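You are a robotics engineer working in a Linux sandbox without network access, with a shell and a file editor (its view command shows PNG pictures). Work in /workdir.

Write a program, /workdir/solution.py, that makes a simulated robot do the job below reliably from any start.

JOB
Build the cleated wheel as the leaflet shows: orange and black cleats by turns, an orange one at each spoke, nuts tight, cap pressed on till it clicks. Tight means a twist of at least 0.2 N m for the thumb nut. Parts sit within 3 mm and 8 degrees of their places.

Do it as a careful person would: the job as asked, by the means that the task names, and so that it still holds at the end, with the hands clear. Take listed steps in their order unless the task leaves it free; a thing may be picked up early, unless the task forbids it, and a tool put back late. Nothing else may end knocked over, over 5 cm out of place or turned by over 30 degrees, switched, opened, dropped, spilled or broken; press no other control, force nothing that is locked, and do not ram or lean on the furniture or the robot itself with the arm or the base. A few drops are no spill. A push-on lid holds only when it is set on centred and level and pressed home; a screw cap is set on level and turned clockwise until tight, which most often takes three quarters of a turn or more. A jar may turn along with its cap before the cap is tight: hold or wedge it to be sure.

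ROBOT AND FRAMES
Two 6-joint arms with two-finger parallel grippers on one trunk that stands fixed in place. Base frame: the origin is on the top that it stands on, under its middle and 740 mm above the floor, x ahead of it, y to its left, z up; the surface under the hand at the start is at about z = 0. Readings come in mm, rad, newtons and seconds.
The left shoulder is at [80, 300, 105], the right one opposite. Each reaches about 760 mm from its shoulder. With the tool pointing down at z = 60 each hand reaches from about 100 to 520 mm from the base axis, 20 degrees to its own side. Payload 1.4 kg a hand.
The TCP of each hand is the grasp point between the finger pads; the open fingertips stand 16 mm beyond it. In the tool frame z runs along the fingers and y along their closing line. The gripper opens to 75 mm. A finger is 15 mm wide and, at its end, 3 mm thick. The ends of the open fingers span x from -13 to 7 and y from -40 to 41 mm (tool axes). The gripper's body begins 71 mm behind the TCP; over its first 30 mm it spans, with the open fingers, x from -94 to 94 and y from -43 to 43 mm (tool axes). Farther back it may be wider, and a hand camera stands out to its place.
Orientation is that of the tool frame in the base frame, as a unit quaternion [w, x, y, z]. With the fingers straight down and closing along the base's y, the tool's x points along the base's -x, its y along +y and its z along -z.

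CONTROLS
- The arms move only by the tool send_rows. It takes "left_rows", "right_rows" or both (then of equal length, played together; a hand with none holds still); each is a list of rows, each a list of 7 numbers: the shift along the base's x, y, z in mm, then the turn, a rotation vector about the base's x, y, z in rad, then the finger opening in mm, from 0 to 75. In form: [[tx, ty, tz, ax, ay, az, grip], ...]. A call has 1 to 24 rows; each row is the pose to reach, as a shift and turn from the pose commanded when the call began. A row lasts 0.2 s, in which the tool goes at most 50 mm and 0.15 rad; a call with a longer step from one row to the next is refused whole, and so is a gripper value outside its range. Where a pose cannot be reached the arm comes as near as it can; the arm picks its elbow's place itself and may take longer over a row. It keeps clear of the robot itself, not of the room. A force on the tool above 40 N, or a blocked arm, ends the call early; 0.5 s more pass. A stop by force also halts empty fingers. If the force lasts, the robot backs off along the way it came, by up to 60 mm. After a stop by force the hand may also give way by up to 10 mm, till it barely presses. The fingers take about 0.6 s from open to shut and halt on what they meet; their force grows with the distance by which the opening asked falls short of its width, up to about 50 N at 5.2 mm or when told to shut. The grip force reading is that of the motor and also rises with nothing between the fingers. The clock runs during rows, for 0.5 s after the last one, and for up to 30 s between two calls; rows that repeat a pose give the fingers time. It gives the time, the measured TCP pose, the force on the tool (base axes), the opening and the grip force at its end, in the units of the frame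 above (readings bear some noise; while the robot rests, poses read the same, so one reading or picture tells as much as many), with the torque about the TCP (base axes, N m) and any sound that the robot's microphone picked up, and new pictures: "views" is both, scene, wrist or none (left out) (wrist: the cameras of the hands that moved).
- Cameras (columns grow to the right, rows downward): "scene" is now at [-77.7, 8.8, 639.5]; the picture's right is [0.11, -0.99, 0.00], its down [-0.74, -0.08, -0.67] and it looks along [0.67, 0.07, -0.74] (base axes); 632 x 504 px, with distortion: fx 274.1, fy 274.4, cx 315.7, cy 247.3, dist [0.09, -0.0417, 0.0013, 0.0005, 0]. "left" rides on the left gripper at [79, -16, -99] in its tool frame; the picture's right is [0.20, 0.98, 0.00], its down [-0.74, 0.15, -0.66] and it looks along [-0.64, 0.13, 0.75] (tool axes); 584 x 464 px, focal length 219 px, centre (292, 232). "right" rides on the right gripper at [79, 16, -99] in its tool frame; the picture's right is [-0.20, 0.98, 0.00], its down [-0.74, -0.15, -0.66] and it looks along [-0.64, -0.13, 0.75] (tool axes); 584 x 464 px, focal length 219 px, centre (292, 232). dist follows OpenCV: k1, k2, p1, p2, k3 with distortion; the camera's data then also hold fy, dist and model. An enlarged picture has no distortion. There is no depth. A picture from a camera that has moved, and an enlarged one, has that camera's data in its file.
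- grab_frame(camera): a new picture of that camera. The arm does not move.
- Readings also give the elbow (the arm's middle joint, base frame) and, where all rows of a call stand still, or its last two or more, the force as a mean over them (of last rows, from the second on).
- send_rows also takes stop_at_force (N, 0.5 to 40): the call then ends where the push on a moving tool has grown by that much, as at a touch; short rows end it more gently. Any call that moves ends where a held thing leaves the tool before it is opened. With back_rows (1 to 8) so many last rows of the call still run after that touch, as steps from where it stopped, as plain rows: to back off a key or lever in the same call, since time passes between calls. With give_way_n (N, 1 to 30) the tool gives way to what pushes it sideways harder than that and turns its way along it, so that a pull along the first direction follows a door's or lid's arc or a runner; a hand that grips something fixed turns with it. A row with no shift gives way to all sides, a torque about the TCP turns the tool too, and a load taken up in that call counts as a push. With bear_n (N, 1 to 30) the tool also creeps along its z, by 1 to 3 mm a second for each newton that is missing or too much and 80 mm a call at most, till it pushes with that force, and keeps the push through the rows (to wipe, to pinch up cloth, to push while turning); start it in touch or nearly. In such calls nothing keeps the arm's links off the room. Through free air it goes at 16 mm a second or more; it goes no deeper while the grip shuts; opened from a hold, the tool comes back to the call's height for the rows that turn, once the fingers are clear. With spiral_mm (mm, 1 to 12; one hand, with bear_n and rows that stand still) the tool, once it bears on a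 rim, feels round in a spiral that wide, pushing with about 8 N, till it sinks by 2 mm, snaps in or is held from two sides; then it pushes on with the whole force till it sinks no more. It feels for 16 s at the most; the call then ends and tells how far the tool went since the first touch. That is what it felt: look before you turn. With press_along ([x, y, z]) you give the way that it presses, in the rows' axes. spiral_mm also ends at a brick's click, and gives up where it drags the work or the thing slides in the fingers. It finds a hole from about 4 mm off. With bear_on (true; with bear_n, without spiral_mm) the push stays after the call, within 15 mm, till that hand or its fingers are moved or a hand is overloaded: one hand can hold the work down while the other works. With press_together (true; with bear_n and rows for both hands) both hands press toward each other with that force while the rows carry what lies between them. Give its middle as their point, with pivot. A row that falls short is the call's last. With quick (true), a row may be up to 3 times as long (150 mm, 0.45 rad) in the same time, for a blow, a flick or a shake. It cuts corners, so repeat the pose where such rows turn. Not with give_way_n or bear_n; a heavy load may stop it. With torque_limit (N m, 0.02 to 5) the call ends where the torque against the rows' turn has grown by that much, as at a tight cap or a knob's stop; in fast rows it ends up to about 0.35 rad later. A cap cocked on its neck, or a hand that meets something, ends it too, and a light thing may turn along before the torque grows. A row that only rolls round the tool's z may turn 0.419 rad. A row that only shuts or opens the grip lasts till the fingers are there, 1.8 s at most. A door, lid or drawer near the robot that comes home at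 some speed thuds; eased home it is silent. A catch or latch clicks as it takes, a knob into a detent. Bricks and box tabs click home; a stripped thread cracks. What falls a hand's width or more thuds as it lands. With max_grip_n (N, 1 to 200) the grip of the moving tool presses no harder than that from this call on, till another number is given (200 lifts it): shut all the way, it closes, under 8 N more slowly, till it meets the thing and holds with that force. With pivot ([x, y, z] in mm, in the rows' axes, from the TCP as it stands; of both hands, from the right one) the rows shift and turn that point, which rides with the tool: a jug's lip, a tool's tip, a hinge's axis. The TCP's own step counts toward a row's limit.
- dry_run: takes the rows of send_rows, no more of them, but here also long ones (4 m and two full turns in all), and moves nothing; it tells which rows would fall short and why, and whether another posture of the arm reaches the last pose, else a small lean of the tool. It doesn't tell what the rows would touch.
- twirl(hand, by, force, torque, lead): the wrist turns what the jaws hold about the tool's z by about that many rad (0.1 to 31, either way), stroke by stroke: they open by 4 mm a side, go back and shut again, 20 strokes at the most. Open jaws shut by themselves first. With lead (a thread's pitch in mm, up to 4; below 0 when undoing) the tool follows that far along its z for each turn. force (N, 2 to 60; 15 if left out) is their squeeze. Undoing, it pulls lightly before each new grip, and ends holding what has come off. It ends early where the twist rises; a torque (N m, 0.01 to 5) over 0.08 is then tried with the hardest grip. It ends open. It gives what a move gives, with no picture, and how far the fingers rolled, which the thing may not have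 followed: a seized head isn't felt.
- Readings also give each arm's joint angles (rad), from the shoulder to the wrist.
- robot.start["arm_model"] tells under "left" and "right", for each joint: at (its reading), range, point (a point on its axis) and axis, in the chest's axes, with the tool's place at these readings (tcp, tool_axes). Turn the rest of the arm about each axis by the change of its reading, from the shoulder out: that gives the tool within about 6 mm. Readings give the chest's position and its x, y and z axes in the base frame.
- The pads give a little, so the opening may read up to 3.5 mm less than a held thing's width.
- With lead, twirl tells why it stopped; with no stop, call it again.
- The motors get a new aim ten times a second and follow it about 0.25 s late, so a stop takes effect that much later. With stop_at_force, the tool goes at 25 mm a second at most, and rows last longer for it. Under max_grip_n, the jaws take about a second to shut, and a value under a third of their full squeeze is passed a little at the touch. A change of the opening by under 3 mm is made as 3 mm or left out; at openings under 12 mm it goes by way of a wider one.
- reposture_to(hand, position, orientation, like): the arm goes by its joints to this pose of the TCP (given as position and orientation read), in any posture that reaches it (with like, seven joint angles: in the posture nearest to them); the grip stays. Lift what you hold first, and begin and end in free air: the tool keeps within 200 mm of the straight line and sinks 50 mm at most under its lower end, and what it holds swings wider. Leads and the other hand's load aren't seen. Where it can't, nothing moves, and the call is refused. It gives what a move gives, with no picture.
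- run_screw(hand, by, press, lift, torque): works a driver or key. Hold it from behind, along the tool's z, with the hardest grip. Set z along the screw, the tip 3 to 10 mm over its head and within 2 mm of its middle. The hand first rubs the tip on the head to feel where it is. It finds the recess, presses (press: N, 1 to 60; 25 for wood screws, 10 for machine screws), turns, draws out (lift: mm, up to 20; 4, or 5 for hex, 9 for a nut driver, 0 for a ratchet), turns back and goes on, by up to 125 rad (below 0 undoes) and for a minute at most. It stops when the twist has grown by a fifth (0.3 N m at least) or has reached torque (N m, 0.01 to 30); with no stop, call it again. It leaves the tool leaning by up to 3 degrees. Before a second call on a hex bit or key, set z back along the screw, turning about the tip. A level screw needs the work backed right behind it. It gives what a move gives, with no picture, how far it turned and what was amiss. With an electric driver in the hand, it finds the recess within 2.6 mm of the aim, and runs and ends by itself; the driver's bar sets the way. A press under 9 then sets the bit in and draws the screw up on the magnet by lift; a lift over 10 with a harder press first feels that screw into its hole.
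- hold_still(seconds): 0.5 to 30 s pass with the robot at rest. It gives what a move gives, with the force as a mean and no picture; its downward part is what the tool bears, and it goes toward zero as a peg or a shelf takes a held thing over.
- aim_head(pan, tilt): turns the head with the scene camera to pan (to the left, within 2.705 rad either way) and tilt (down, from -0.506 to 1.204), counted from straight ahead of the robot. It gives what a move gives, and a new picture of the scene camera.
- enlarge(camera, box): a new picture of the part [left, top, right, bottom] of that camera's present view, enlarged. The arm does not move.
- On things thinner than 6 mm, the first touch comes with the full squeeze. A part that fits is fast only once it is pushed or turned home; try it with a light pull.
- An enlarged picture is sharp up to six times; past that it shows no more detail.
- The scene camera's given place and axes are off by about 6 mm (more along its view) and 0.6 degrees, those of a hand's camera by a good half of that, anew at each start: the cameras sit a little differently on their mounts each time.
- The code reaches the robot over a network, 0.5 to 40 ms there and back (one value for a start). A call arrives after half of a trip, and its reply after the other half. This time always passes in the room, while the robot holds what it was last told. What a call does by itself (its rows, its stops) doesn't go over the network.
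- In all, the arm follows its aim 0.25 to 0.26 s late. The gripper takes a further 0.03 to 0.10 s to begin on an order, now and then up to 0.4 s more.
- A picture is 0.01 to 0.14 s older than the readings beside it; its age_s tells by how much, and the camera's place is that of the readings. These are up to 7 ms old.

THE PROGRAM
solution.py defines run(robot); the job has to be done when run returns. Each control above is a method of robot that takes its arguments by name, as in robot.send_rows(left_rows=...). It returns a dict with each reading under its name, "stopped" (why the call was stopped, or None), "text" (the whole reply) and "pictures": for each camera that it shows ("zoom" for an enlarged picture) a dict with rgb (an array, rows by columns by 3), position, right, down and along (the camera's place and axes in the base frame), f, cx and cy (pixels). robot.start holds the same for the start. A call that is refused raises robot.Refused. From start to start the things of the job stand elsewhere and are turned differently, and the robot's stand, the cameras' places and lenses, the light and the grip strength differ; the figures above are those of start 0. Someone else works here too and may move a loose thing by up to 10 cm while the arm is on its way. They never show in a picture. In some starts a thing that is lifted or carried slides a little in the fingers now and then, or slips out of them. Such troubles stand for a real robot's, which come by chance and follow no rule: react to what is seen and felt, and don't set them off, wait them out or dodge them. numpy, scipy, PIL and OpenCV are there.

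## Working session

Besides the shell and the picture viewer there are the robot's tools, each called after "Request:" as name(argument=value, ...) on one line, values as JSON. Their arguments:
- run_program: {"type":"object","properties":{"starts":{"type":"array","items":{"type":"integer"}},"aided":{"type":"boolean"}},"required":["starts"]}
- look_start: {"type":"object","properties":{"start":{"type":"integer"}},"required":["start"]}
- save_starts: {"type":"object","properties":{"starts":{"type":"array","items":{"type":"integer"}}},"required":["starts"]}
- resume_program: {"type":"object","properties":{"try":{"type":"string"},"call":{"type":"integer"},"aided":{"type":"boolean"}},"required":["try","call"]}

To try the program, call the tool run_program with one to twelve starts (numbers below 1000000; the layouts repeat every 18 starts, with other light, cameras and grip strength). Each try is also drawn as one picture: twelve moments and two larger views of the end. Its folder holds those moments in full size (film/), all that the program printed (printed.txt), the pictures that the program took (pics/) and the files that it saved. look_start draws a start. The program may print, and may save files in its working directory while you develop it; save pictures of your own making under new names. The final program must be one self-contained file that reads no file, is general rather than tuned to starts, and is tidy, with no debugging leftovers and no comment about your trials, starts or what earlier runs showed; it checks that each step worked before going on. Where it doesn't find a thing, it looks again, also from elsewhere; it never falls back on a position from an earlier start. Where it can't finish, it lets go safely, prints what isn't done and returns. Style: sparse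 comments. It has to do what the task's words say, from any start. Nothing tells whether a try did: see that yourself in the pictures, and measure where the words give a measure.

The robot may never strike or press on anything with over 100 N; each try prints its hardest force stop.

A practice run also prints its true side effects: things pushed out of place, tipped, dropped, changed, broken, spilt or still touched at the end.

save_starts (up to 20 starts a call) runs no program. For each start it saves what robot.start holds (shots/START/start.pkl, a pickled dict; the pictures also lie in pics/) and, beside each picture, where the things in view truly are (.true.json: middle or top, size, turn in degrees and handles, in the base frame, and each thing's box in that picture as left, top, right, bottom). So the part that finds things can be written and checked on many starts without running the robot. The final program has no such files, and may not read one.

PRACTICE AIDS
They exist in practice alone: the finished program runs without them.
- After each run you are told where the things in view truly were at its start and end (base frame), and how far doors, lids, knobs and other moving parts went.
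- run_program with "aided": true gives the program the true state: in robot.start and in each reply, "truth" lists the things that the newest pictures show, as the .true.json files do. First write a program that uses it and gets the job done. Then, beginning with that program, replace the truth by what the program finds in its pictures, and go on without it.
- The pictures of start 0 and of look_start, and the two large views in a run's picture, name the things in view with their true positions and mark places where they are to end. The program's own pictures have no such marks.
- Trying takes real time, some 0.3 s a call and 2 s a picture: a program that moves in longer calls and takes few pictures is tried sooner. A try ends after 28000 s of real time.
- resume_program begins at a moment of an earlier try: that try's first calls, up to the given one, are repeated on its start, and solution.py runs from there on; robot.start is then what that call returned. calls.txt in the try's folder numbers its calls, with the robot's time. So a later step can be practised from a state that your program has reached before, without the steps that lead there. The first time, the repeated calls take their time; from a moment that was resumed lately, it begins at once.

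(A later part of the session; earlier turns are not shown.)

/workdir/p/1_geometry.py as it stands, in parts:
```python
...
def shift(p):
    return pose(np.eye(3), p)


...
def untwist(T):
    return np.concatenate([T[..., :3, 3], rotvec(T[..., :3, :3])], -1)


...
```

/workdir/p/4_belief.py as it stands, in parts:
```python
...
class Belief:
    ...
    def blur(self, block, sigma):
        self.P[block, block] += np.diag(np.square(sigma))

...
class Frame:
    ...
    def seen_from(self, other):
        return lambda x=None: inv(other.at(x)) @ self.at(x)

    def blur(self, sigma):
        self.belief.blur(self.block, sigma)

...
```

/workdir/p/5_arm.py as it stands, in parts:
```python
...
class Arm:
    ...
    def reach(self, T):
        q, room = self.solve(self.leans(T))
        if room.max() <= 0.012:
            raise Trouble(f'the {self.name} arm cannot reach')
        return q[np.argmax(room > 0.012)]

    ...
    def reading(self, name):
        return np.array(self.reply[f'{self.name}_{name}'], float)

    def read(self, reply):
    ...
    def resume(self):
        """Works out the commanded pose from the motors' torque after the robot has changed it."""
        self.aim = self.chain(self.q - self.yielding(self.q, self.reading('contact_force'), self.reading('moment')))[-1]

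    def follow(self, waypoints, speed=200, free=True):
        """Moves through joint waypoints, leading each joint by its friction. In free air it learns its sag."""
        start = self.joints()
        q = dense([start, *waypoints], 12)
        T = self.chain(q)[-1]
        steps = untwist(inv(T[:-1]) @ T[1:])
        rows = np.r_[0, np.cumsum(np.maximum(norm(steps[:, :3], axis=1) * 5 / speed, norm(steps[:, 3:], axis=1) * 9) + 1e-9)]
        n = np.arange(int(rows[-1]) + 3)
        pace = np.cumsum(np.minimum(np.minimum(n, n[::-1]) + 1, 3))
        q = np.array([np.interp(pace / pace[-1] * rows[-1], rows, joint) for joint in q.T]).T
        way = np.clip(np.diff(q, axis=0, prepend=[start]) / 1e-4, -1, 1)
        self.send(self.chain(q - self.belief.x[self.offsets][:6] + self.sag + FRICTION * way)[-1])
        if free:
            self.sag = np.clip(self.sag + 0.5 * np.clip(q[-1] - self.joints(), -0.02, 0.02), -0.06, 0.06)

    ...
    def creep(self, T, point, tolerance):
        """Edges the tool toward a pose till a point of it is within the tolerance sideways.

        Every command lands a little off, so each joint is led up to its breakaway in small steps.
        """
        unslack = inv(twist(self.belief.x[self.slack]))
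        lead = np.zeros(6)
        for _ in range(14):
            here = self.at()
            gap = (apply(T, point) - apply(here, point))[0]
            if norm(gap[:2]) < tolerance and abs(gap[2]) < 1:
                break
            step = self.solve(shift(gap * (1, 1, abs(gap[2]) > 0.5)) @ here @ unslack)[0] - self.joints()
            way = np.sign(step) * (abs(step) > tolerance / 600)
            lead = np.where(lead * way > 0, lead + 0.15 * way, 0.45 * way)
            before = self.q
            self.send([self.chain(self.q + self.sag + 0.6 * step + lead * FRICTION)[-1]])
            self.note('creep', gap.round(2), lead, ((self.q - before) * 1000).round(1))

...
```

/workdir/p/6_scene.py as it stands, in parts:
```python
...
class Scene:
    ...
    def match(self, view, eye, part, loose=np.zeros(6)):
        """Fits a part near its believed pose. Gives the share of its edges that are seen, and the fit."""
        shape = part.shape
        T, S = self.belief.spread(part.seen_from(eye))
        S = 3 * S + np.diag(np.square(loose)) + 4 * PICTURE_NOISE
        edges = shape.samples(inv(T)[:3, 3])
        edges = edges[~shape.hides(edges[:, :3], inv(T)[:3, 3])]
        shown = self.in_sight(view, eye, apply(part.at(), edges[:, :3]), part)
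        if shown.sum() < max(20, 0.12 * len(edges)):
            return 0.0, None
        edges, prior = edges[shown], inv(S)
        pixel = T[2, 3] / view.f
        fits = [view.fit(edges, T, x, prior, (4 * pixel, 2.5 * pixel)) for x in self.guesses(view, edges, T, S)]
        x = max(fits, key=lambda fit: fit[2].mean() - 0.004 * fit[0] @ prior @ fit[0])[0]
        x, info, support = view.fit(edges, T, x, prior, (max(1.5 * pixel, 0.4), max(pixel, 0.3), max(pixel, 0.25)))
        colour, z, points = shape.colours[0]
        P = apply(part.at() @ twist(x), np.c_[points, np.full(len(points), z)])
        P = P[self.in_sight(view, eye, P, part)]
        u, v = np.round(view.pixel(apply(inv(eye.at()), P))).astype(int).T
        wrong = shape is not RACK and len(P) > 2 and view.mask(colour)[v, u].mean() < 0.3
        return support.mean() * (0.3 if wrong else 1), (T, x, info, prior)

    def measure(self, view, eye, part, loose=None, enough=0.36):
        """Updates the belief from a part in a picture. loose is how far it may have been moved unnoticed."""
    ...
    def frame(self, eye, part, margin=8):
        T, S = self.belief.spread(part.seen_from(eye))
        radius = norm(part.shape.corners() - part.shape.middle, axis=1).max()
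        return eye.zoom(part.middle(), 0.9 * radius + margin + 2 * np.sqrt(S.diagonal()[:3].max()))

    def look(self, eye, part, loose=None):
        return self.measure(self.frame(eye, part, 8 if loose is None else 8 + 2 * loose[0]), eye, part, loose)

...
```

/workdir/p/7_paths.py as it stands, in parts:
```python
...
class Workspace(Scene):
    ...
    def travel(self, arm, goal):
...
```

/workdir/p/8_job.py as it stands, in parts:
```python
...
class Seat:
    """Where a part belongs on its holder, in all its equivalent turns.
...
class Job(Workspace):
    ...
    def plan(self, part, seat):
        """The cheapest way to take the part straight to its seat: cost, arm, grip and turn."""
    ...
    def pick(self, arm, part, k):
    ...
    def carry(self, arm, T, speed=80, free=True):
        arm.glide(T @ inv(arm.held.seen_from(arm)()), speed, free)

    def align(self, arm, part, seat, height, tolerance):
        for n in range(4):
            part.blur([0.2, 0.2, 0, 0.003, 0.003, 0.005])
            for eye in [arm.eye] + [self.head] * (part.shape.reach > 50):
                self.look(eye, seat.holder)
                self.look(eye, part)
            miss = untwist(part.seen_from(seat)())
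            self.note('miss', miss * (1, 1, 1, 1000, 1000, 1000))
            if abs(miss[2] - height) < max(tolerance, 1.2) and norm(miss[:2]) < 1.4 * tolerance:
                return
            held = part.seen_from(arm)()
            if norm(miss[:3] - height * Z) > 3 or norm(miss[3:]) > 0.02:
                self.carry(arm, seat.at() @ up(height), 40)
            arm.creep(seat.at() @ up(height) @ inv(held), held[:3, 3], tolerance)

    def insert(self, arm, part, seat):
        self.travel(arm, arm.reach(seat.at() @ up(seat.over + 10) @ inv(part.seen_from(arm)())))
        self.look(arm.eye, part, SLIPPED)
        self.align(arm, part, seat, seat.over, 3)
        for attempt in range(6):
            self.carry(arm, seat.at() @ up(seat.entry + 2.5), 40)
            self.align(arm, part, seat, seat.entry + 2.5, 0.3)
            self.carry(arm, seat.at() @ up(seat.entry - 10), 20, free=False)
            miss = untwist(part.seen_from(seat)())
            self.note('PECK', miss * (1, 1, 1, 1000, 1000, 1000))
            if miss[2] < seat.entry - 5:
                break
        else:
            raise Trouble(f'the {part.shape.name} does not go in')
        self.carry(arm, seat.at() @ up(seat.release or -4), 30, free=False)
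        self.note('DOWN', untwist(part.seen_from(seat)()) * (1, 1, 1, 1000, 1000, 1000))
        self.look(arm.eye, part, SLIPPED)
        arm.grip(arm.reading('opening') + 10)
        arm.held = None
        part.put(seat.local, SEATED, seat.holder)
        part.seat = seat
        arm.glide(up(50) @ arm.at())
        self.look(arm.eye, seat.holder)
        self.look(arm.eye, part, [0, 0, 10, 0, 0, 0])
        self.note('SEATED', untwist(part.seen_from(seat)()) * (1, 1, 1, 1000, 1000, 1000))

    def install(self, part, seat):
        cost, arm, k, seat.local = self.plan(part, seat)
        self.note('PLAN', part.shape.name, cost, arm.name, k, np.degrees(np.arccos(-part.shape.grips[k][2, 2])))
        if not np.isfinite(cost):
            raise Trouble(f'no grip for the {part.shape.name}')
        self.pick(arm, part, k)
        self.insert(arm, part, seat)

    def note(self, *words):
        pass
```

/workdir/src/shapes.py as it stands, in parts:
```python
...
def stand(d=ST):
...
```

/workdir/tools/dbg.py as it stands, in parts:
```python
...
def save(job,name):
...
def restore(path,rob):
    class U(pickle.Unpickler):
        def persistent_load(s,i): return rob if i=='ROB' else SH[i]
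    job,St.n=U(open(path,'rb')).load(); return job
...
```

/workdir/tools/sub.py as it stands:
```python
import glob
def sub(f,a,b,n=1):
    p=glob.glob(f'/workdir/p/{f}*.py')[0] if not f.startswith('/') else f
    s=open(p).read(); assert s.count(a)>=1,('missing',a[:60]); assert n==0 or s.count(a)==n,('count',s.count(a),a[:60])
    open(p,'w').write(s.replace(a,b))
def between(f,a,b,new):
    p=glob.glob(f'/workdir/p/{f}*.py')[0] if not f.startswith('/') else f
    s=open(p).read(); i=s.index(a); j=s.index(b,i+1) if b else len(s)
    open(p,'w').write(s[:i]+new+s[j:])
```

View /workdir/start0/pics/000_scene.png

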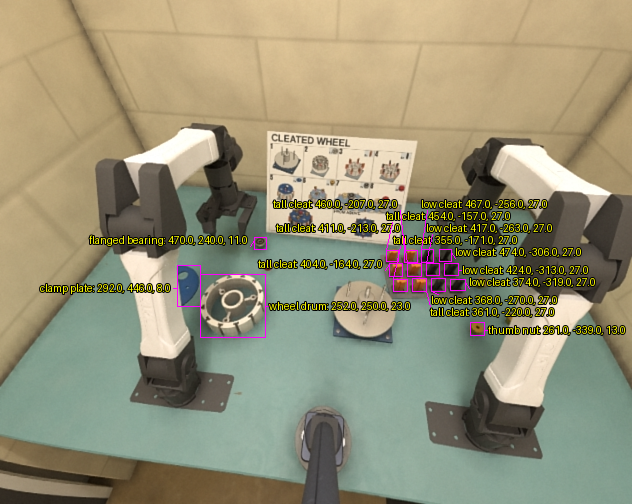

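```bash
cd /workdir && cat > tmp/e.py <<'E'
import sys; sys.path.insert(0,'tools')
from sub import *
between(8,'    def align(','    def insert(','''    def align(self, arm, part, seat, height, tolerance):
        for n in range(4):
            part.blur([0.2, 0.2, 0, 0.003, 0.003, 0.005])
            for eye in [arm.eye] + [self.head] * (part.shape.reach > 50):
                self.look_at_wheel(eye)
                self.look(eye, part)
            miss = untwist(part.seen_from(seat)())
            self.note('miss', miss * (1, 1, 1, 1000, 1000, 1000))
            if abs(miss[2] - height) < 3 and norm(miss[:2]) < 1.4 * tolerance:
                return
            held = part.seen_from(arm)()
            if norm(miss[:3] - height * Z) > 3 or norm(miss[3:]) > 0.02:
                self.carry(arm, seat.at() @ up(height), 40)
            arm.creep(seat.at() @ up(height) @ inv(held), held[:3, 3], tolerance)

    def look_at_wheel(self, eye):
        view = self.frame(eye, self.stand, 0)
        for part in (self.stand, self.drum, self.plate):
            if part.seat or part is self.stand:
                self.measure(view, eye, part)

''')
sub(8,"up(seat.entry + 2.5), 40)","up(seat.entry + 4), 40)")
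sub(8,"seat.entry + 2.5, 0.3)","seat.entry + 4, 0.5)")
sub(8,"        self.look(arm.eye, seat.holder)\n","        self.look_at_wheel(arm.eye)\n")
sub(5,"for _ in range(14):","for _ in range(8):")
sub(5,"abs(gap[2]) < 1:","abs(gap[2]) < 2.5:")
sub(5,"abs(gap[2]) > 0.5)","abs(gap[2]) > 2)")
sub(5,"self.sag + 0.5 * np.clip","self.sag + 0.3 * np.clip")
E
python tmp/e.py
cat > solution.py <<'E'
import sys; sys.path.insert(0,'/workdir/tools')
def run(robot):
    import dbg
    from dbg import S,log,np,K
    @dbg.guard
    def main(r):
        job=dbg.restore('/workdir/runs/013_start0/ck/735.pkl',r)
        job.install(job.plate,S.Seat(job.stand,S.up(80),3,46,20.5))
        dbg.save(job,'plate')
        part=job.nuts[0]; seat=S.Seat(job.stand,S.shift((*S.STUDS[0],84)),24,30,16.5)
        cost,arm,k,seat.local=job.plan(part,seat)
        log('PLAN',cost,arm.name,k)
        job.pick(arm,part,k)
        job.travel(arm, arm.reach(seat.at() @ S.up(seat.over + 10) @ S.inv(part.seen_from(arm)())))
        job.look(arm.eye, part, S.SLIPPED)
        job.align(arm, part, seat, seat.over, 3)
        job.carry(arm, seat.at() @ S.up(seat.entry + 4), 40)
        job.align(arm, part, seat, seat.entry + 4, 0.5)
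        dbg.save(job,'nut over')
        for h in (13,10,7):
            job.carry(arm, seat.at() @ S.up(h), 20, free=False)
            log('PECK',S.untwist(part.seen_from(seat)())*K)
        job.look(arm.eye,part,S.SLIPPED); job.look(job.head,part,S.SLIPPED)
        dbg.save(job,'nut on')
    main(robot)
E
```

```text
Traceback (most recent call last):
  File "/workdir/tmp/e.py", line 3, in <module>
    between(8,'    def align(','    def insert(','''    def align(self, arm, part, seat, height, tolerance):
    ~~~~~~~^^^^^^^^^^^^^^^^^^^^^^^^^^^^^^^^^^^^^^^^^^^^^^^^^^^^^^^^^^^^^^^^^^^^^^^^^^^^^^^^^^^^^^^^^^^^^^^^^
  File "/workdir/tools/sub.py", line 7, in between
    p=glob.glob(f'/workdir/p/{f}*.py')[0] if not f.startswith('/') else f
                                                 ^^^^^^^^^^^^
AttributeError: 'int' object has no attribute 'startswith'
```

Request:
resume_program(try="013_start0", call=735)

```text
start 0: the program ran to its end; ended at 732 s after 103 calls; force stops 0; side effects: sand nut is still touched; picture: runs/014_start0/film.png
truly, at the start (base frame, mm): wheel drum middle [252.0, 250.0, 23.0], turned -95.0 degrees; tall cleat middle [355.0, -171.0, 27.0], turned -82.0 degrees; low cleat middle [368.0, -270.0, 27.0], turned -82.0 degrees; tall cleat middle [361.0, -220.0, 27.0], turned -82.0 degrees; low cleat middle [374.0, -319.0, 27.0], turned -82.0 degrees; tall cleat middle [404.0, -164.0, 27.0], turned -82.0 degrees; low cleat middle [417.0, -263.0, 27.0], turned -82.0 degrees; tall cleat middle [411.0, -213.0, 27.0], turned -82.0 degrees; low cleat middle [424.0, -313.0, 27.0], turned -82.0 degrees; tall cleat middle [454.0, -157.0, 27.0], turned -82.0 degrees; low cleat middle [467.0, -256.0, 27.0], turned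 -82.0 degrees; tall cleat middle [460.0, -207.0, 27.0], turned -82.0 degrees; low cleat middle [474.0, -306.0, 27.0], turned -82.0 degrees; clamp plate middle [292.0, 446.0, 8.0], turned -114.0 degrees; flanged bearing middle [470.0, 240.0, 11.0], turned -83.0 degrees; thumb nut middle [261.0, -339.0, 13.0], turned -65.0 degrees
truly, at the end (base frame, mm): wheel drum middle [275.0, -75.0, 58.0], turned -90.0 degrees; tall cleat middle [196.0, -75.0, 58.0], turned -180.0 degrees; low cleat middle [209.0, -38.0, 58.0], turned 150.0 degrees; tall cleat middle [353.0, -75.0, 58.0], turned 1.0 degrees; low cleat middle [340.0, -112.0, 58.0], turned -29.0 degrees; tall cleat middle [235.0, -143.0, 58.0], turned -120.0 degrees; low cleat middle [209.0, -113.0, 58.0], turned -150.0 degrees; tall cleat middle [313.0, -7.0, 58.0], turned 61.0 degrees; low cleat middle [340.0, -37.0, 58.0], turned 30.0 degrees; tall cleat middle [314.0, -143.0, 58.0], turned -60.0 degrees; low cleat middle [275.0, -150.0, 58.0], turned -89.0 degrees; tall cleat middle [235.0, -8.0, 58.0], turned 120.0 degrees; low cleat middle [274.0, -1.0, 58.0], turned 91.0 degrees; clamp plate middle [275.0, -76.0, 89.0], turned 150.0 degrees; flanged bearing middle [470.0, 240.0, 11.0], turned -83.0 degrees; thumb nut middle [299.0, -117.0, 105.0], turned -64.0 degrees
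```

```bash
cd /workdir && sed -i 's/not f.startswith/not str(f).startswith/' tools/sub.py && python tmp/e.py; grep -v creep runs/014_start0/log.txt | cut -c1-170
```

```text
[735] PLAN clamp plate 1.5165396347718219 left 26 20.000000000000046
[736]   move right 1 [ 268. -364.  294.] err [-1.8 -0.4  0.2] [ 0. -5.  2.  3.  6.  1.] F [-0.7  0.9  0.7]
[737]   move left 1 [284. 448.  72.] err [ 0.8  1.6 -0.2] [ -6.  -2.   4. -11.  -5.  -3.] F [-0.1  0.3  0.9]
[738]   match#1 left clamp plate  sup 0.76 n 442 chi 6.2 [-0.6  2.2 -0.3  7.6 11.5  0.7]
[738]   match#2 left clamp plate loose sup 0.76 n 442 chi 4.6 [-0.6  2.2 -0.3  7.4 11.7  0.7]
[739]   move left 3 [283. 450.  43.] err [2.4 0.9 1.5] [ -1.   5. -11.   2.  -5.  -3.] F [0.4 0.5 0.7]
[740]   match#3 left clamp plate  sup 0.76 n 434 chi 4.0 [-0.2  0.1 -0.   4.4  9.1 -0.5]
[740]   match#4 left clamp plate loose sup 0.76 n 434 chi 3.6 [-0.2  0.1 -0.   4.4  9.  -1.6]
[741]   move left 3 [283. 450.  21.] err [1.1 0.2 1. ] [-3. -4.  0. -3. -7.  2.] F [-0.3  0.1  0.5]
[742]   match#5 left clamp plate  sup 0.71 n 365 chi 1.8 [ 0.  -0.2 -0.2  3.1  5.1  0.4]
[743]   grip left (0,) 37.4 50.1
[744]   move left 6 [283. 449.  81.] err [-2.8 -2.  -1.5] [ 1.  7. -3. 17.  1.  2.] F [ 0.4 -0.1 -2.4]
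[745]   match#6 left clamp plate  sup 0.70 n 394 chi 0.2 [-0.2 -0.1  0.2  3.7  3.8  2.4]
[745]   match#7 left clamp plate loose sup 0.70 n 394 chi 0.0 [-0.2 -0.1  0.3  3.7  3.9  2.4]
[746]   move left 2 [273. -68. 159.] err [-0.1  2.4 -0.8] [-4. -9. 16. -6. -3.  1.] F [-1.4  2.3 -2.7]
[747]   match#8 left clamp plate  sup 0.67 n 390 chi 0.0 [-0.  -0.1  0.  -0.   0.3  0.8]
[747]   match#9 left clamp plate loose sup 0.67 n 390 chi 0.0 [-0.  -0.1  0.   0.   0.5  1.1]
[748]   match left stand hidden
[749]   match#10 left clamp plate  sup 0.67 n 377 chi 0.0 [-0.  -0.   0.   0.5  0.   0.3]
[750]   match#11 scene stand  sup 0.19 n 307 chi 0.2 [-0.  -0.1  0.  -0.5 -0.3 -0.2]
[751]   match#12 scene clamp plate  sup 0.64 n 308 chi 2.2 [-0.3 -0.8 -1.2  0.9  5.1 -3.5]
[751] miss [-2.71 -1.2  54.42 -3.27  2.81  1.8 ]
[752]   move left 1 [274. -69. 149.] err [-0.8  0.2  3.7] [  3.   2. -19.  17.   3.   0.] F [ 0.7  0.1 -1.3]
[756]   match left stand hidden
[757]   match#13 left clamp plate  sup 0.67 n 377 chi 0.0 [-0.   0.   0.   0.  -1.   0.8]
[758]   match#14 scene stand  sup 0.20 n 273 chi 0.2 [-0.  -0.1  0.  -0.5 -0.4 -0.1]
[759]   match#15 scene clamp plate  sup 0.62 n 303 chi 5.4 [-0.7  1.4 -0.3 -0.4  2.6  1.6]
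[759] miss [-0.27  0.4  46.74  0.96  4.37 -1.44]
[760]   move left 3 [273. -69. 126.] err [-0.7 -0.9 -6.5] [ 0. 18. -3.  2. -4.  6.] F [ 1.  -1.  -1.5]
[761]   match#16 left stand  sup 0.60 n 126 chi 2.6 [ 0.4 -1.   1.2 -4.4 -1.9  1.8]
[762]   match#17 left clamp plate  sup 0.66 n 365 chi 0.2 [-0.  -0.2  0.1 -0.8  0.1 -0.9]
[763]   match#18 scene stand  sup 0.66 n 269 chi 0.4 [-0.  -0.2  0.1 -1.4 -0.4 -0.1]
[764]   match#19 scene clamp plate  sup 0.67 n 290 chi 0.5 [-0.1  0.2 -0.4 -0.1  1.6 -0.4]
[764] miss [  0.46  -0.56  15.58 -10.97  13.14   2.31]
[765]   move left 1 [273. -69. 127.] err [ 0.7 -0.  -1.6] [-0.  7. -6.  4.  3. -2.] F [ 0.5 -0.2 -1.4]
[780]   match#20 left stand  sup 0.50 n 112 chi 0.5 [-0.3 -0.4  0.1 -2.  -0.2  1. ]
[781]   match#21 left clamp plate  sup 0.66 n 373 chi 0.1 [-0.  -0.   0.1  0.2 -0.6 -0.6]
[782]   match#22 scene stand  sup 0.64 n 267 chi 0.3 [-0.  -0.2  0.1 -1.1 -0.1 -0.1]
[783]   match#23 scene clamp plate  sup 0.67 n 297 chi 0.2 [ 0.   0.2 -0.1 -0.4  1.2  0.2]
[783] miss [ -0.55  -1.13  20.3  -16.56  14.96   1.13]
[784]   move left 1 [273. -69. 126.] err [-0.1 -0.2 -6.1] [ 1. 11.  6. -5.  1. -1.] F [ 0.2 -1.  -0.2]
[788]   match left stand hidden
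[789]   match#24 left clamp plate  sup 0.66 n 374 chi 0.0 [-0.  -0.   0.   0.  -0.6  0.1]
[790]   match#25 scene stand  sup 0.66 n 253 chi 0.3 [-0.  -0.1  0.1 -1.2 -0.1 -0.2]
[791]   match#26 scene clamp plate  sup 0.65 n 297 chi 0.5 [-0.3  0.1 -0.3 -0.1  1.5  1.1]
[791] miss [-0.15  0.06 22.4  -3.85  9.63 -1.89]
[792]   move left 2 [273. -69. 114.] err [-0.6 -0.3  0.8] [ 0.  2. -6.  6. -2.  4.] F [ 1.2 -1.4 -2. ]
[792] PECK [ 0.29 -0.75 11.33 -3.89  0.04  2.49]
[793]   move left 2 [273. -69.  99.] err [ 0.8 -0.8  4.5] [  0.  -3. -13.   9.   3.   2.] F [-0.3 -0.3 -1.4]
[793] DOWN [ 0.94  0.86  0.6   5.01 -5.25  2.63]
[794]   match#27 left clamp plate  sup 0.66 n 359 chi 0.4 [ 0.  -0.   0.  -1.9  1.7 -0.7]
[794]   match#28 left clamp plate loose sup 0.66 n 359 chi 0.0 [ 0.  -0.1  0.  -3.4  3.  -0.8]
[795]   grip left (np.float64(47.4),) 47.3 0.1
[796]   move left 5 [274. -70. 154.] err [ 0.6 -2.2  8.8] [  1. -23.   4. -18.   1.   2.] F [-0.5  1.  -1. ]
[797]   match#29 left stand  sup 0.19 n 157 chi 0.8 [ 0.8 -0.1 -0.4  1.1 -1.3  1.1]
[798]   match#30 left clamp plate  sup 0.69 n 384 chi 1.6 [ 1.2  0.  -0.4 -2.8 -4.9  2.1]
[798]   match#31 left clamp plate loose sup 0.69 n 384 chi 1.5 [ 1.2  0.  -0.4 -2.7 -5.   2. ]
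[798] SEATED [ 0.36 -0.01 -0.04 -1.15 -1.49  2.34]
[798] CHECKPOINT plate 798 cpu 5
[798] PLAN 0.66387699901601 right 19
[799]   move left 1 [268. 364. 294.] err [-0.6  0.3  3.8] [-6. -7. -7. -3. -6. -7.] F [1.5 0.1 0.6]
[800]   move right 1 [ 265. -335.   80.] err [-0.   0.2  0.2] [ -7.   2.  -1.   1. -10.  -5.] F [ 0.2 -0.5  0.5]
[801]   match#32 right thumb nut  sup 0.48 n 109 chi 2.1 [ 0.1  0.7  1.9  0.2 -1.7  0.1]
[801]   match#33 right thumb nut loose sup 0.48 n 109 chi 1.9 [ 0.1  0.6  1.9 -0.2 -1.7 -0.3]
[802]   move right 3 [ 265. -335.   52.] err [-0.1 -0.7  1.3] [-0. -1. -5.  6.  4. -1.] F [ 0.5 -0.8  0.6]
[803]   match#34 right thumb nut  sup 0.52 n 112 chi 0.2 [ 0.1 -0.1 -0.2  2.2 -0.6 -0. ]
[803]   match#35 right thumb nut loose sup 0.52 n 112 chi 0.2 [ 0.1 -0.1 -0.2  2.1 -0.7 -0.1]
[804]   move right 3 [ 265. -335.   30.] err [ 0.4  0.2 -0.3] [-0.  4. -2. -0. -2. -0.] F [-0.2  0.5 -0.2]
[805]   match#36 right thumb nut  sup 0.54 n 114 chi 0.7 [ 0.1  0.2 -0.5  2.4  1.3 -0.1]
[806]   grip right (0,) 24.9 50.1
[807]   move right 7 [ 265. -335.   88.] err [ 1.6 -0.4 -0.6] [ 1.  3. -0. -7.  0.  2.] F [-0.4 -0.7 -1.5]
[808]   match#37 right thumb nut  sup 0.54 n 111 chi 0.6 [-0.2 -0.3 -0.7  7.3  7.9 -0.8]
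[808]   match#38 right thumb nut loose sup 0.54 n 111 chi 0.1 [-0.2 -0.4 -0.8  8.3 10.  -3.7]
[809]   move right 2 [ 300. -112.  154.] err [-1.   0.3 -2.9] [ 3.  3.  8. -3.  0.  2.] F [ 0.4 -0.1 -0.1]
[810]   match#39 right thumb nut  sup 0.57 n 113 chi 0.1 [-0.  -0.2 -0.4  0.5  2.  -0.1]
[810]   match#40 right thumb nut loose sup 0.57 n 113 chi 0.0 [-0.1 -0.2 -0.4  0.6  3.8 -0. ]
[811]   match#41 right stand  sup 0.61 n 195 chi 2.0 [ 1.1  0.4 -0.8  0.1 -4.1 -4.5]
[812]   match#42 right thumb nut  sup 0.59 n 113 chi 0.0 [ 0.  -0.  -0.2  0.3  0.5  0. ]
[812] miss [-1.42  0.78 37.29 -1.81  8.25  2.26]
[813]   move right 1 [ 301. -113.  143.] err [-0.4 -0.5 -1.6] [ 1.  3.  2.  1.  4. -0.] F [0.2 0.8 0.8]
[819]   match#43 right stand  sup 0.20 n 192 chi 1.5 [-1.   0.1  0.4  0.4  2.  -0.7]
[820]   match#44 right thumb nut  sup 0.59 n 112 chi 0.0 [ 0.  -0.1 -0.2  0.5  0.6  0. ]
[820] miss [-0.07 -0.04 30.08 -2.38  1.33  1.91]
[821]   move right 1 [ 300. -113.  134.] err [-0.   0.8  1.2] [ 0. -6.  3. -5. -4.  2.] F [ 0.1  0.6 -0.7]
[822]   match#45 right stand  sup 0.21 n 178 chi 0.6 [-0.6  0.1  0.1  0.   1.1  0.1]
[823]   match#46 right thumb nut  sup 0.59 n 112 chi 0.0 [-0.  -0.2 -0.2  0.3  0.6 -0. ]
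[823] miss [ 0.18  1.   21.7   7.41 -5.57 -1.13]
[832]   match#47 right stand  sup 0.22 n 179 chi 1.2 [-0.8 -0.5  0.1 -1.9  1.4  2.6]
[833]   match#48 right thumb nut  sup 0.57 n 112 chi 0.0 [ 0.  -0.  -0.1  0.1  0.1 -0. ]
[833] miss [ 0.31  0.05 20.65  6.22 -3.81 -1.62]
[833] CHECKPOINT nut over 833 cpu 6
[834]   move right 1 [ 300. -112.  127.] err [-0.   0.5  0.7] [ 2. -2. -1.  1.  1.  8.] F [-0.7  0.2 -0.2]
[834] PECK [ 0.09  0.47 13.73 -0.09 -2.78 -5.45]
[835]   move right 1 [ 300. -112.  124.] err [-0.3  0.5 -0.6] [ 1.  1.  2. -1. -3.  3.] F [0.9 0.2 0.5]
[835] PECK [-0.39  0.54  9.39  1.35  2.67 -2.47]
[836]   move right 1 [ 300. -112.  121.] err [ 0.2 -0.   0.8] [ 1. -6.  4. -5.  2.  3.] F [ 0.5  0.8 -0.3]
[836] PECK [ 0.41  0.05  7.84  2.26 -7.15 -2.5 ]
[837]   match#49 right thumb nut  sup 0.52 n 112 chi 1.3 [-0.  -0.1 -0.3  8.9  2.7 -0.4]
[837]   match#50 right thumb nut loose sup 0.54 n 112 chi 0.1 [-0.1  0.2 -0.3 19.8  6.6 -2.5]
[838]   match#51 scene thumb nut  sup 0.45 n 76 chi 0.4 [-0.1 -0.7 -0.5  0.2  1.9  0.1]
[838]   match#52 scene thumb nut loose sup 0.45 n 76 chi 0.1 [-0.2 -0.7 -0.6  0.2 10.9  0. ]
[838] CHECKPOINT nut on 838 cpu 7
[838] cpu 7
```

View /workdir/runs/014_start0/film.png

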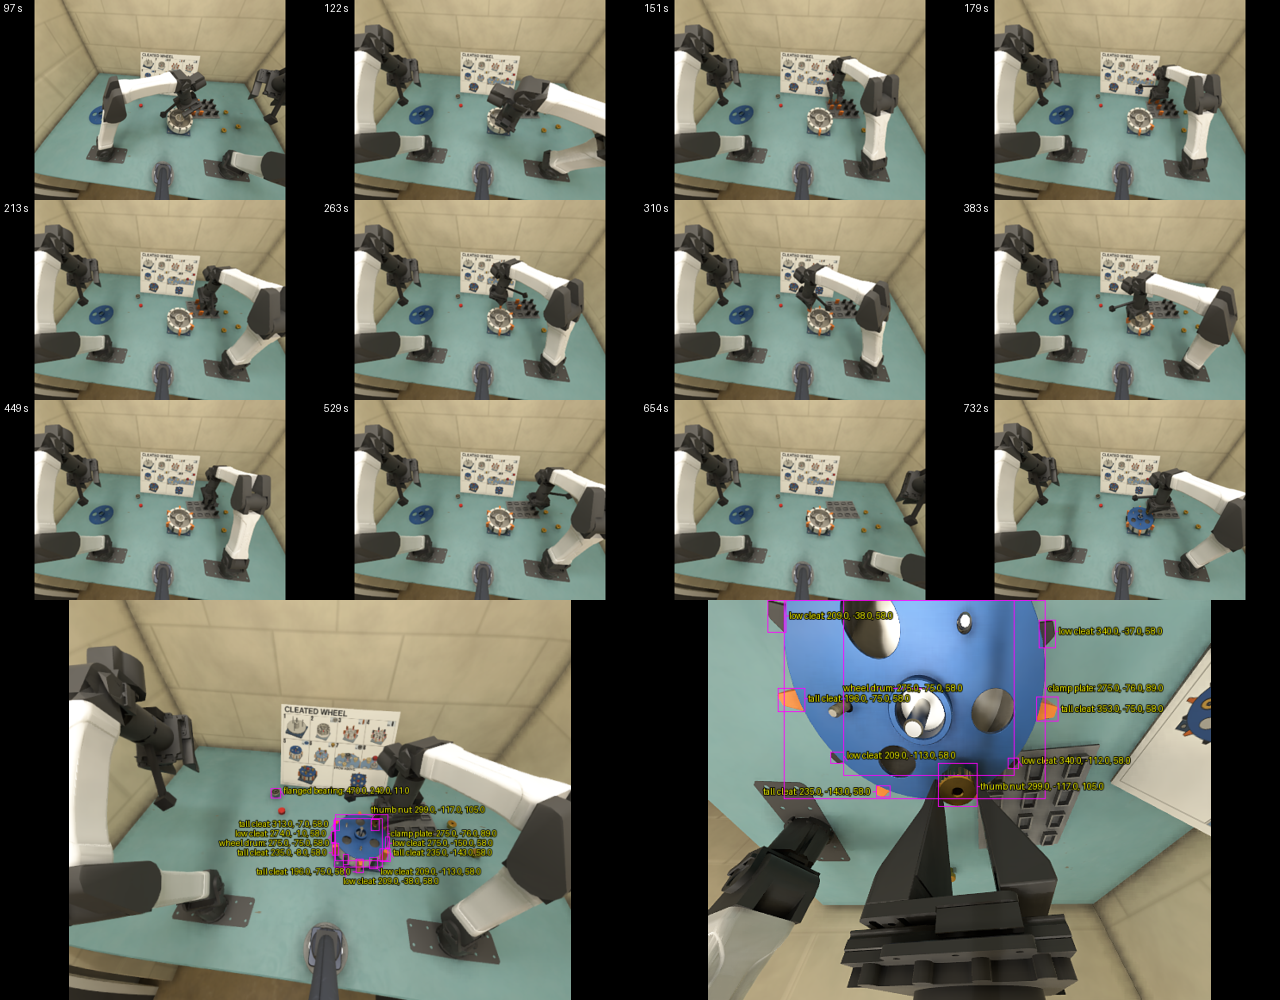

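```bash
cd /workdir && cat > tmp/e.py <<'E'
import sys; sys.path.insert(0,'tools')
from sub import *
sub(6,"wrong = shape is not RACK and len(P) > 2","wrong = shape.reach < 50 and len(P) > 2")
E
python tmp/e.py
cat > solution.py <<'E'
import sys; sys.path.insert(0,'/workdir/tools')
def run(robot):
    import dbg
    from dbg import S,log,np,K
    @dbg.guard
    def main(r):
        job=dbg.restore('/workdir/runs/014_start0/ck/838.pkl',r)
        arm=job.arms[1]
        part=job.nuts[0]; seat=S.Seat(job.stand,S.shift((*S.STUDS[0],84)),24,30,16.5)
        seat.local=min(seat.poses,key=lambda T:S.norm(S.untwist(S.inv(job.stand.at()@T)@part.at())[3:]))
        def st(tag):
            log(tag,S.untwist(part.seen_from(seat)())*K,'q',arm.q,'F',arm.reading('contact_force'),arm.reading('moment'),arm.reading('opening'),arm.reply['time_s'])
        for h in (4,1,-2):
            job.carry(arm, seat.at() @ S.up(h), 20, free=False)
            st('PECK')
        job.look(arm.eye,part,S.SLIPPED); job.look(job.head,part,S.SLIPPED)
        for by in (3,6.3,6.3,12,31):
            rep=r.twirl(hand='right',by=by,force=15,torque=0.3,lead=1.0)
            arm.read(rep); st('TW')
            part.put(seat.local@S.up(4),[.4,.4,3,.003,.003,0],job.stand)
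            job.look(arm.eye,job.plate);job.look(job.head,part); job.look(arm.eye,part)
            st('NUT')
    main(robot)
E
```

```text
(no output)
```

Request:
resume_program(try="014_start0", call=838)

```text
start 0: the program ran to its end; ended at 1010 s after 25 calls; force stops 0; side effects: none; picture: runs/015_start0/film.png
truly, at the start (base frame, mm): wheel drum middle [252.0, 250.0, 23.0], turned -95.0 degrees; tall cleat middle [355.0, -171.0, 27.0], turned -82.0 degrees; low cleat middle [368.0, -270.0, 27.0], turned -82.0 degrees; tall cleat middle [361.0, -220.0, 27.0], turned -82.0 degrees; low cleat middle [374.0, -319.0, 27.0], turned -82.0 degrees; tall cleat middle [404.0, -164.0, 27.0], turned -82.0 degrees; low cleat middle [417.0, -263.0, 27.0], turned -82.0 degrees; tall cleat middle [411.0, -213.0, 27.0], turned -82.0 degrees; low cleat middle [424.0, -313.0, 27.0], turned -82.0 degrees; tall cleat middle [454.0, -157.0, 27.0], turned -82.0 degrees; low cleat middle [467.0, -256.0, 27.0], turned -82.0 degrees; tall cleat middle [460.0, -207.0, 27.0], turned -82.0 degrees; low cleat middle [474.0, -306.0, 27.0], turned -82.0 degrees; clamp plate middle [292.0, 446.0, 8.0], turned -114.0 degrees; flanged bearing middle [470.0, 240.0, 11.0], turned -83.0 degrees; thumb nut middle [261.0, -339.0, 13.0], turned -65.0 degrees
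truly, at the end (base frame, mm): wheel drum middle [275.0, -75.0, 58.0], turned -90.0 degrees; tall cleat middle [196.0, -75.0, 58.0], turned -180.0 degrees; low cleat middle [209.0, -38.0, 58.0], turned 150.0 degrees; tall cleat middle [353.0, -75.0, 58.0], turned 1.0 degrees; low cleat middle [340.0, -112.0, 58.0], turned -29.0 degrees; tall cleat middle [235.0, -143.0, 58.0], turned -120.0 degrees; low cleat middle [209.0, -113.0, 58.0], turned -150.0 degrees; tall cleat middle [313.0, -7.0, 58.0], turned 61.0 degrees; low cleat middle [340.0, -37.0, 58.0], turned 30.0 degrees; tall cleat middle [314.0, -143.0, 58.0], turned -60.0 degrees; low cleat middle [275.0, -150.0, 58.0], turned -89.0 degrees; tall cleat middle [235.0, -8.0, 58.0], turned 120.0 degrees; low cleat middle [274.0, -1.0, 58.0], turned 91.0 degrees; clamp plate middle [274.0, -74.0, 89.0], turned 150.0 degrees; flanged bearing middle [470.0, 240.0, 11.0], turned -83.0 degrees; thumb nut middle [299.0, -117.0, 98.0], turned -157.0 degrees
```

```bash
cd /workdir && grep -v creep runs/015_start0/log.txt | cut -c1-420
```

```text
[839]   move right 1 [ 300. -112.  118.] err [-0.2  0.2  2.2] [ -2. -10.   4.  -3.  -5.   5.] F [0.7 0.6 3.1]
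[839] PECK [-0.04  0.48  6.19  9.24 -5.7  -6.54] q [0.51 0.06 1.78 1.31 1.56 1.81] F [0.7 0.6 3.1] [-0.09  0.16  0.02] 24.9 734.3
[840]   move right 1 [ 300. -112.  115.] err [-0.2  0.3  5. ] [ -2.  -8. -10.   9.  -5.  -2.] F [ 1.7 -1.6  5.8]
[840] PECK [-0.06  0.57  5.97  8.62 -4.82  0.43] q [0.51 0.07 1.78 1.31 1.56 1.81] F [ 1.7 -1.6  5.8] [-0.13  0.33  0.02] 24.9 735.6
[841]   move right 1 [ 300. -112.  112.] err [-0.1  0.3  7.9] [ -2. -11. -19.  20.  -5.   4.] F [ 2.1 -2.   8.1]
[841] PECK [ 0.03  0.53  5.88  9.18 -5.72 -5.38] q [0.51 0.06 1.78 1.31 1.56 1.81] F [ 2.1 -2.   8.1] [-0.13  0.32  0.01] 24.9 737.0
[842]   match#1 right thumb nut  sup 0.53 n 114 chi 0.2 [ 0.   0.1 -0.1  1.6  0.7 -0. ]
[842]   match#2 right thumb nut loose sup 0.56 n 114 chi 0.9 [ -0.1   0.3   1.1 -52.4  -4.6  -2.2]
[843]   match#3 scene thumb nut  sup 0.49 n 75 chi 1.2 [ 0.3 -0.4  0.2 -1.5  1.3  0.1]
[843]   match#4 scene thumb nut loose sup 0.49 n 75 chi 0.1 [ 0.4 -0.7 -0.  -8.9  8.1  2.4]
[844] twirl ['fingers rolled: 3.002', 'strokes: 3'] None
[844] TW [   2.37    0.43    2.92  -44.31   17.08 2249.9 ] q [ 0.69  0.29  1.52  1.34  1.58 -0.26] F [-0.4  0.2  0.2] [-0.03 -0.01  0.02] 59.4 771.5
[845]   match#5 right clamp plate  sup 0.70 n 333 chi 1.2 [ 0.4  1.   0.3  1.7  2.8 -3.2]
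[846]   match#6 scene thumb nut  sup 0.57 n 84 chi 0.3 [ 0.2 -0.1  1.7 -0.8  2.  -0. ]
[847]   match#7 right thumb nut  sup 0.51 n 115 chi 0.6 [-0.2 -0.1 -0.4 -2.2  2.8 -0.5]
[847] NUT [ 0.05 -0.12  5.86 -0.79  1.32 -0.  ] q [ 0.69  0.29  1.52  1.34  1.58 -0.26] F [-0.4  0.2  0.2] [-0.03 -0.01  0.02] 59.4 771.5
[848] twirl ['fingers rolled: 6.301', 'strokes: 4'] None
[848] TW [ 0.05 -0.12  5.86 -0.79  1.32 -0.  ] q [ 0.69  0.28  1.53  1.33  1.6  -0.28] F [-0.1 -0.7 -1.6] [-0.04 -0.01 -0.02] 74.8 818.8
[849]   match#8 right clamp plate  sup 0.67 n 337 chi 16.8 [-0.8 -1.5  0.2 -2.4  0.1 -0.2]
[850]   match#9 scene thumb nut  sup 0.56 n 82 chi 0.2 [ 0.2 -0.   0.6 -0.1  1.7  0. ]
[851]   match#10 right thumb nut  sup 0.48 n 115 chi 2.3 [-0.7  0.2 -0.1 -3.3  2.2 -0.4]
[851] NUT [-0.35  0.07  5.22 -1.02  0.8  -0.  ] q [ 0.69  0.28  1.53  1.33  1.6  -0.28] F [-0.1 -0.7 -1.6] [-0.04 -0.01 -0.02] 74.8 818.8
[852] twirl ['fingers rolled: 6.301', 'strokes: 4'] None
[852] TW [-0.35  0.07  5.22 -1.02  0.8  -0.  ] q [ 0.69  0.28  1.54  1.33  1.6  -0.3 ] F [ 0.6 -1.1  0.3] [ 0.    0.04 -0.04] 74.8 866.6
[853]   match#11 right clamp plate  sup 0.67 n 337 chi 1.5 [-0.3 -0.4 -0.1 -0.8  0.5 -0.7]
[854]   match#12 scene thumb nut  sup 0.54 n 78 chi 0.2 [ 0.2 -0.  -0.3 -0.3  2.  -0. ]
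[855]   match#13 right thumb nut  sup 0.51 n 115 chi 1.2 [-0.3  0.2 -0.3 -2.7  3.4 -0.2]
[855] NUT [-0.23 -0.01  4.23 -0.87  1.23  0.  ] q [ 0.69  0.28  1.54  1.33  1.6  -0.3 ] F [ 0.6 -1.1  0.3] [ 0.    0.04 -0.04] 74.8 866.6
[856] twirl ['fingers rolled: 11.519', 'strokes: 5'] None
[856] TW [-0.23 -0.01  4.23 -0.87  1.23  0.  ] q [0.5  0.13 1.75 1.29 1.58 1.53] F [ 1.1  0.8 -0.2] [-0.03  0.01  0.01] 75.1 944.5
[857]   match#14 right clamp plate  sup 0.68 n 304 chi 1.9 [-0.1 -1.3 -0.2  4.3  1.1 -0. ]
[858]   match#15 scene thumb nut  sup 0.49 n 121 chi 0.2 [ 0.1  0.  -2.   0.2  1.3  0. ]
[859]   match#16 right thumb nut  sup 0.51 n 117 chi 4.1 [ 1.2 -0.1 -0.3  3.8  3.4  1.1]
[859] NUT [ 0.67 -0.12  1.47  1.19  1.41 -0.  ] q [0.5  0.13 1.75 1.29 1.58 1.53] F [ 1.1  0.8 -0.2] [-0.03  0.01  0.01] 75.1 944.5
[860] twirl ['fingers rolled: 6.283', 'strokes: 3'] None
[860] TW [ 0.67 -0.12  1.47  1.19  1.41 -0.  ] q [0.5  0.14 1.73 1.3  1.58 1.47] F [ 0.4 -0.2  0.2] [-0.05 -0.02 -0.02] 75.1 1010.0
[861]   match#17 right clamp plate  sup 0.67 n 308 chi 7.5 [-1.2  0.  -0.4  4.6  2.4  0.2]
[862]   match#18 scene thumb nut  sup 0.52 n 121 chi 0.4 [ 0.1  0.1 -3.   0.2  1.5  0. ]
[863]   match#19 right thumb nut  sup 0.47 n 115 chi 2.7 [ 0.7 -0.4 -0.2  4.1  2.2  0.3]
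[863] NUT [ 0.29 -0.01  1.08  1.06  1.03 -0.  ] q [0.5  0.14 1.73 1.3  1.58 1.47] F [ 0.4 -0.2  0.2] [-0.05 -0.02 -0.02] 75.1 1010.0
[863] cpu 3
```

```bash
cd /workdir; cat runs/015_start0/printed.txt | tail; tail -26 runs/015_start0/calls.txt; cat > solution.py <<'E'
import sys; sys.path.insert(0,'/workdir/tools')
def run(robot):
    import dbg
    from dbg import S,log,np,K
    @dbg.guard
    def main(r):
        log({k:v for k,v in r.start.items() if k!='pictures' and not k.startswith(('left','right'))})
        rep=r.twirl(hand='right',by=6,force=15,torque=0.3,lead=1.0)
        log({k:v for k,v in rep.items() if k!='pictures' and not k.startswith(('left','right'))})
        r.grab_frame(camera='right')
    main(robot)
E
```

```text
838 732.3 s enlarge
839 734.3 s send_rows
840 735.6 s send_rows
841 737.0 s send_rows
842 737.0 s enlarge
843 737.2 s enlarge
844 771.5 s twirl
845 771.5 s enlarge
846 771.7 s enlarge
847 771.9 s enlarge
848 818.8 s twirl
849 818.9 s enlarge
850 819.0 s enlarge
851 819.2 s enlarge
852 866.6 s twirl
853 866.7 s enlarge
854 866.9 s enlarge
855 867.0 s enlarge
856 944.5 s twirl
857 944.5 s enlarge
858 944.7 s enlarge
859 944.9 s enlarge
860 1010.0 s twirl
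861 1010.0 s enlarge
862 1010.2 s enlarge
863 1010.4 s enlarge
```

Request:
resume_program(try="015_start0", call=860)

```text
start 0: the program ran to its end; ended at 1043 s after 2 calls; force stops 0; side effects: none; picture: runs/016_start0/film.png
truly, at the start (base frame, mm): wheel drum middle [252.0, 250.0, 23.0], turned -95.0 degrees; tall cleat middle [355.0, -171.0, 27.0], turned -82.0 degrees; low cleat middle [368.0, -270.0, 27.0], turned -82.0 degrees; tall cleat middle [361.0, -220.0, 27.0], turned -82.0 degrees; low cleat middle [374.0, -319.0, 27.0], turned -82.0 degrees; tall cleat middle [404.0, -164.0, 27.0], turned -82.0 degrees; low cleat middle [417.0, -263.0, 27.0], turned -82.0 degrees; tall cleat middle [411.0, -213.0, 27.0], turned -82.0 degrees; low cleat middle [424.0, -313.0, 27.0], turned -82.0 degrees; tall cleat middle [454.0, -157.0, 27.0], turned -82.0 degrees; low cleat middle [467.0, -256.0, 27.0], turned -82.0 degrees; tall cleat middle [460.0, -207.0, 27.0], turned -82.0 degrees; low cleat middle [474.0, -306.0, 27.0], turned -82.0 degrees; clamp plate middle [292.0, 446.0, 8.0], turned -114.0 degrees; flanged bearing middle [470.0, 240.0, 11.0], turned -83.0 degrees; thumb nut middle [261.0, -339.0, 13.0], turned -65.0 degrees
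truly, at the end (base frame, mm): wheel drum middle [275.0, -75.0, 58.0], turned -90.0 degrees; tall cleat middle [196.0, -75.0, 58.0], turned -180.0 degrees; low cleat middle [209.0, -38.0, 58.0], turned 150.0 degrees; tall cleat middle [353.0, -75.0, 58.0], turned 1.0 degrees; tall cleat middle [235.0, -143.0, 58.0], turned -120.0 degrees; low cleat middle [209.0, -113.0, 58.0], turned -150.0 degrees; tall cleat middle [313.0, -7.0, 58.0], turned 61.0 degrees; low cleat middle [340.0, -37.0, 58.0], turned 30.0 degrees; low cleat middle [275.0, -150.0, 58.0], turned -89.0 degrees; tall cleat middle [235.0, -8.0, 58.0], turned 120.0 degrees; low cleat middle [274.0, -1.0, 58.0], turned 91.0 degrees; clamp plate middle [274.0, -74.0, 89.0], turned 150.0 degrees; flanged bearing middle [470.0, 240.0, 11.0], turned -83.0 degrees; thumb nut middle [299.0, -117.0, 98.0], turned -65.0 degrees; thumb nut middle [297.0, -429.0, 13.0], turned -59.0 degrees; thumb nut middle [397.0, -387.0, 13.0], turned -102.0 degrees
```

```bash
cd /workdir; cat runs/016_start0/log.txt | cut -c1-1800
```

```text
[0] {'stopped': None, 'text': 'time_s: 1010.0\nleft_position: [271.7, 360.6, 301.2]\nleft_orientation: [0.313, -0.146, 0.938, 0.031]\nleft_contact_force: [0.4, -0.4, 0.8]\nleft_mean force: [0.41, -0.18, 0.45]\nleft_moment: [0.01, 0.01, 0.03]\nleft_opening: 47.3\nleft_grip_force: 0.0\nleft_joint angles: [-0.305, -0.368, 0.0, 1.445, 1.426, 1.539, 0.012]\nleft_elbow: [-12.0, 277.2, 350.9]\nright_position: [301.1, -119.8, 110.3]\nright_orientation: [-0.003, 0.464, 0.886, -0.016]\nright_contact_force: [1.0, 0.6, 0.9]\nright_mean force: [0.82, 0.34, 0.48]\nright_moment: [0.0, 0.03, 0.03]\nright_opening: 75.1\nright_grip_force: 0.1\nright_joint angles: [0.503, 0.145, 0.0, 1.726, 1.3, 1.583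, 1.468]\nright_elbow: [110.9, -272.0, 365.9]\nchest position: [0.2, 0.1, 105.2]\nchest axes: [[1.0, 0.0, 0.0], [0.0, 1.0, 0.0], [0.0, 0.0, 1.0]]\nhead pan, tilt: [0.106, 0.838]\nfingers rolled: 6.283\nstrokes: 3', 'time_s': 1010.0, 'chest position': [0.2, 0.1, 105.2], 'chest axes': [[1.0, 0.0, 0.0], [0.0, 1.0, 0.0], [0.0, 0.0, 1.0]], 'head pan, tilt': [0.106, 0.838], 'fingers rolled': 6.283, 'strokes': 3, 'arm_model': {'left': {'at': [0.00838, 0.44122, 0.0, 1.32802, 1.38911, 1.56608, 0.0096], 'range': [[-2.58309, 3.01942], [-1.53589, 2.05949], [0.0, 0.0], [0.03491, 3.05433], [-1.53589, 1.53589], [0.03491, 3.10669], [-2.05949, 2.05949]], 'point': [[60.0, 300.0, -40.9], [80.0, 299.8, 0.0], [80.0, 299.8, 0.0], [192.7, 298.9, 238.7], [444.8, 296.8, 249.2], [483.0, 296.5, 174.6], [442.9, 296.6, 140.0]], 'axis': [[0.0, 0.0, -1.0], [0.0083, 1.0, 0.0], [0.0, 0.0, 0.0], [0.0083, 1.0, 0.0], [0.0083, 1.0, 0.0], [0.9998, -0.0083, -0.0168], [0.0168, 0.0046, 0.9998]], 'slides': [False, False, False, False, False, False, False], 'tcp': [396.7, 296.0, 9.7], 'tool_axes': [[-0.9999, -0.0012, 0.0169], [-0.0013
[1] twirl ['fingers rolled: 6.004', 'strokes: 3'] None
[1] {'stopped': None, 'text': 'time_s: 1043.0\nleft_position: [271.7, 360.6, 301.2]\nleft_orientation: [0.313, -0.146, 0.938, 0.031]\nleft_contact_force: [0.3, -1.1, 1.1]\nleft_mean force: [0.5, -0.15, 0.69]\nleft_moment: [0.02, 0.0, 0.0]\nleft_opening: 47.3\nleft_grip_force: 0.0\nleft_joint angles: [-0.305, -0.368, 0.0, 1.445, 1.426, 1.539, 0.012]\nleft_elbow: [-12.0, 277.2, 350.9]\nright_position: [300.3, -119.1, 107.4]\nright_orientation: [-0.007, 0.32, 0.947, -0.017]\nright_contact_force: [1.1, 0.4, -0.8]\nright_mean force: [0.67, 0.62, 0.29]\nright_moment: [-0.02, 0.01, 0.0]\nright_opening: 39.7\nright_grip_force: 0.1\nright_joint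 angles: [0.518, 0.197, 0.0, 1.677, 1.3, 1.585, 1.171]\nright_elbow: [122.0, -263.8, 364.0]\nchest position: [0.2, 0.1, 105.2]\nchest axes: [[1.0, 0.0, 0.0], [0.0, 1.0, 0.0], [0.0, 0.0, 1.0]]\nhead pan, tilt: [0.106, 0.838]\nfingers rolled: 6.004\nstrokes: 3', 'time_s': 1043.0, 'chest position': [0.2, 0.1, 105.2], 'chest axes': [[1.0, 0.0, 0.0], [0.0, 1.0, 0.0], [0.0, 0.0, 1.0]], 'head pan, tilt': [0.106, 0.838], 'fingers rolled': 6.004, 'strokes': 3}
[2] cpu 0
```

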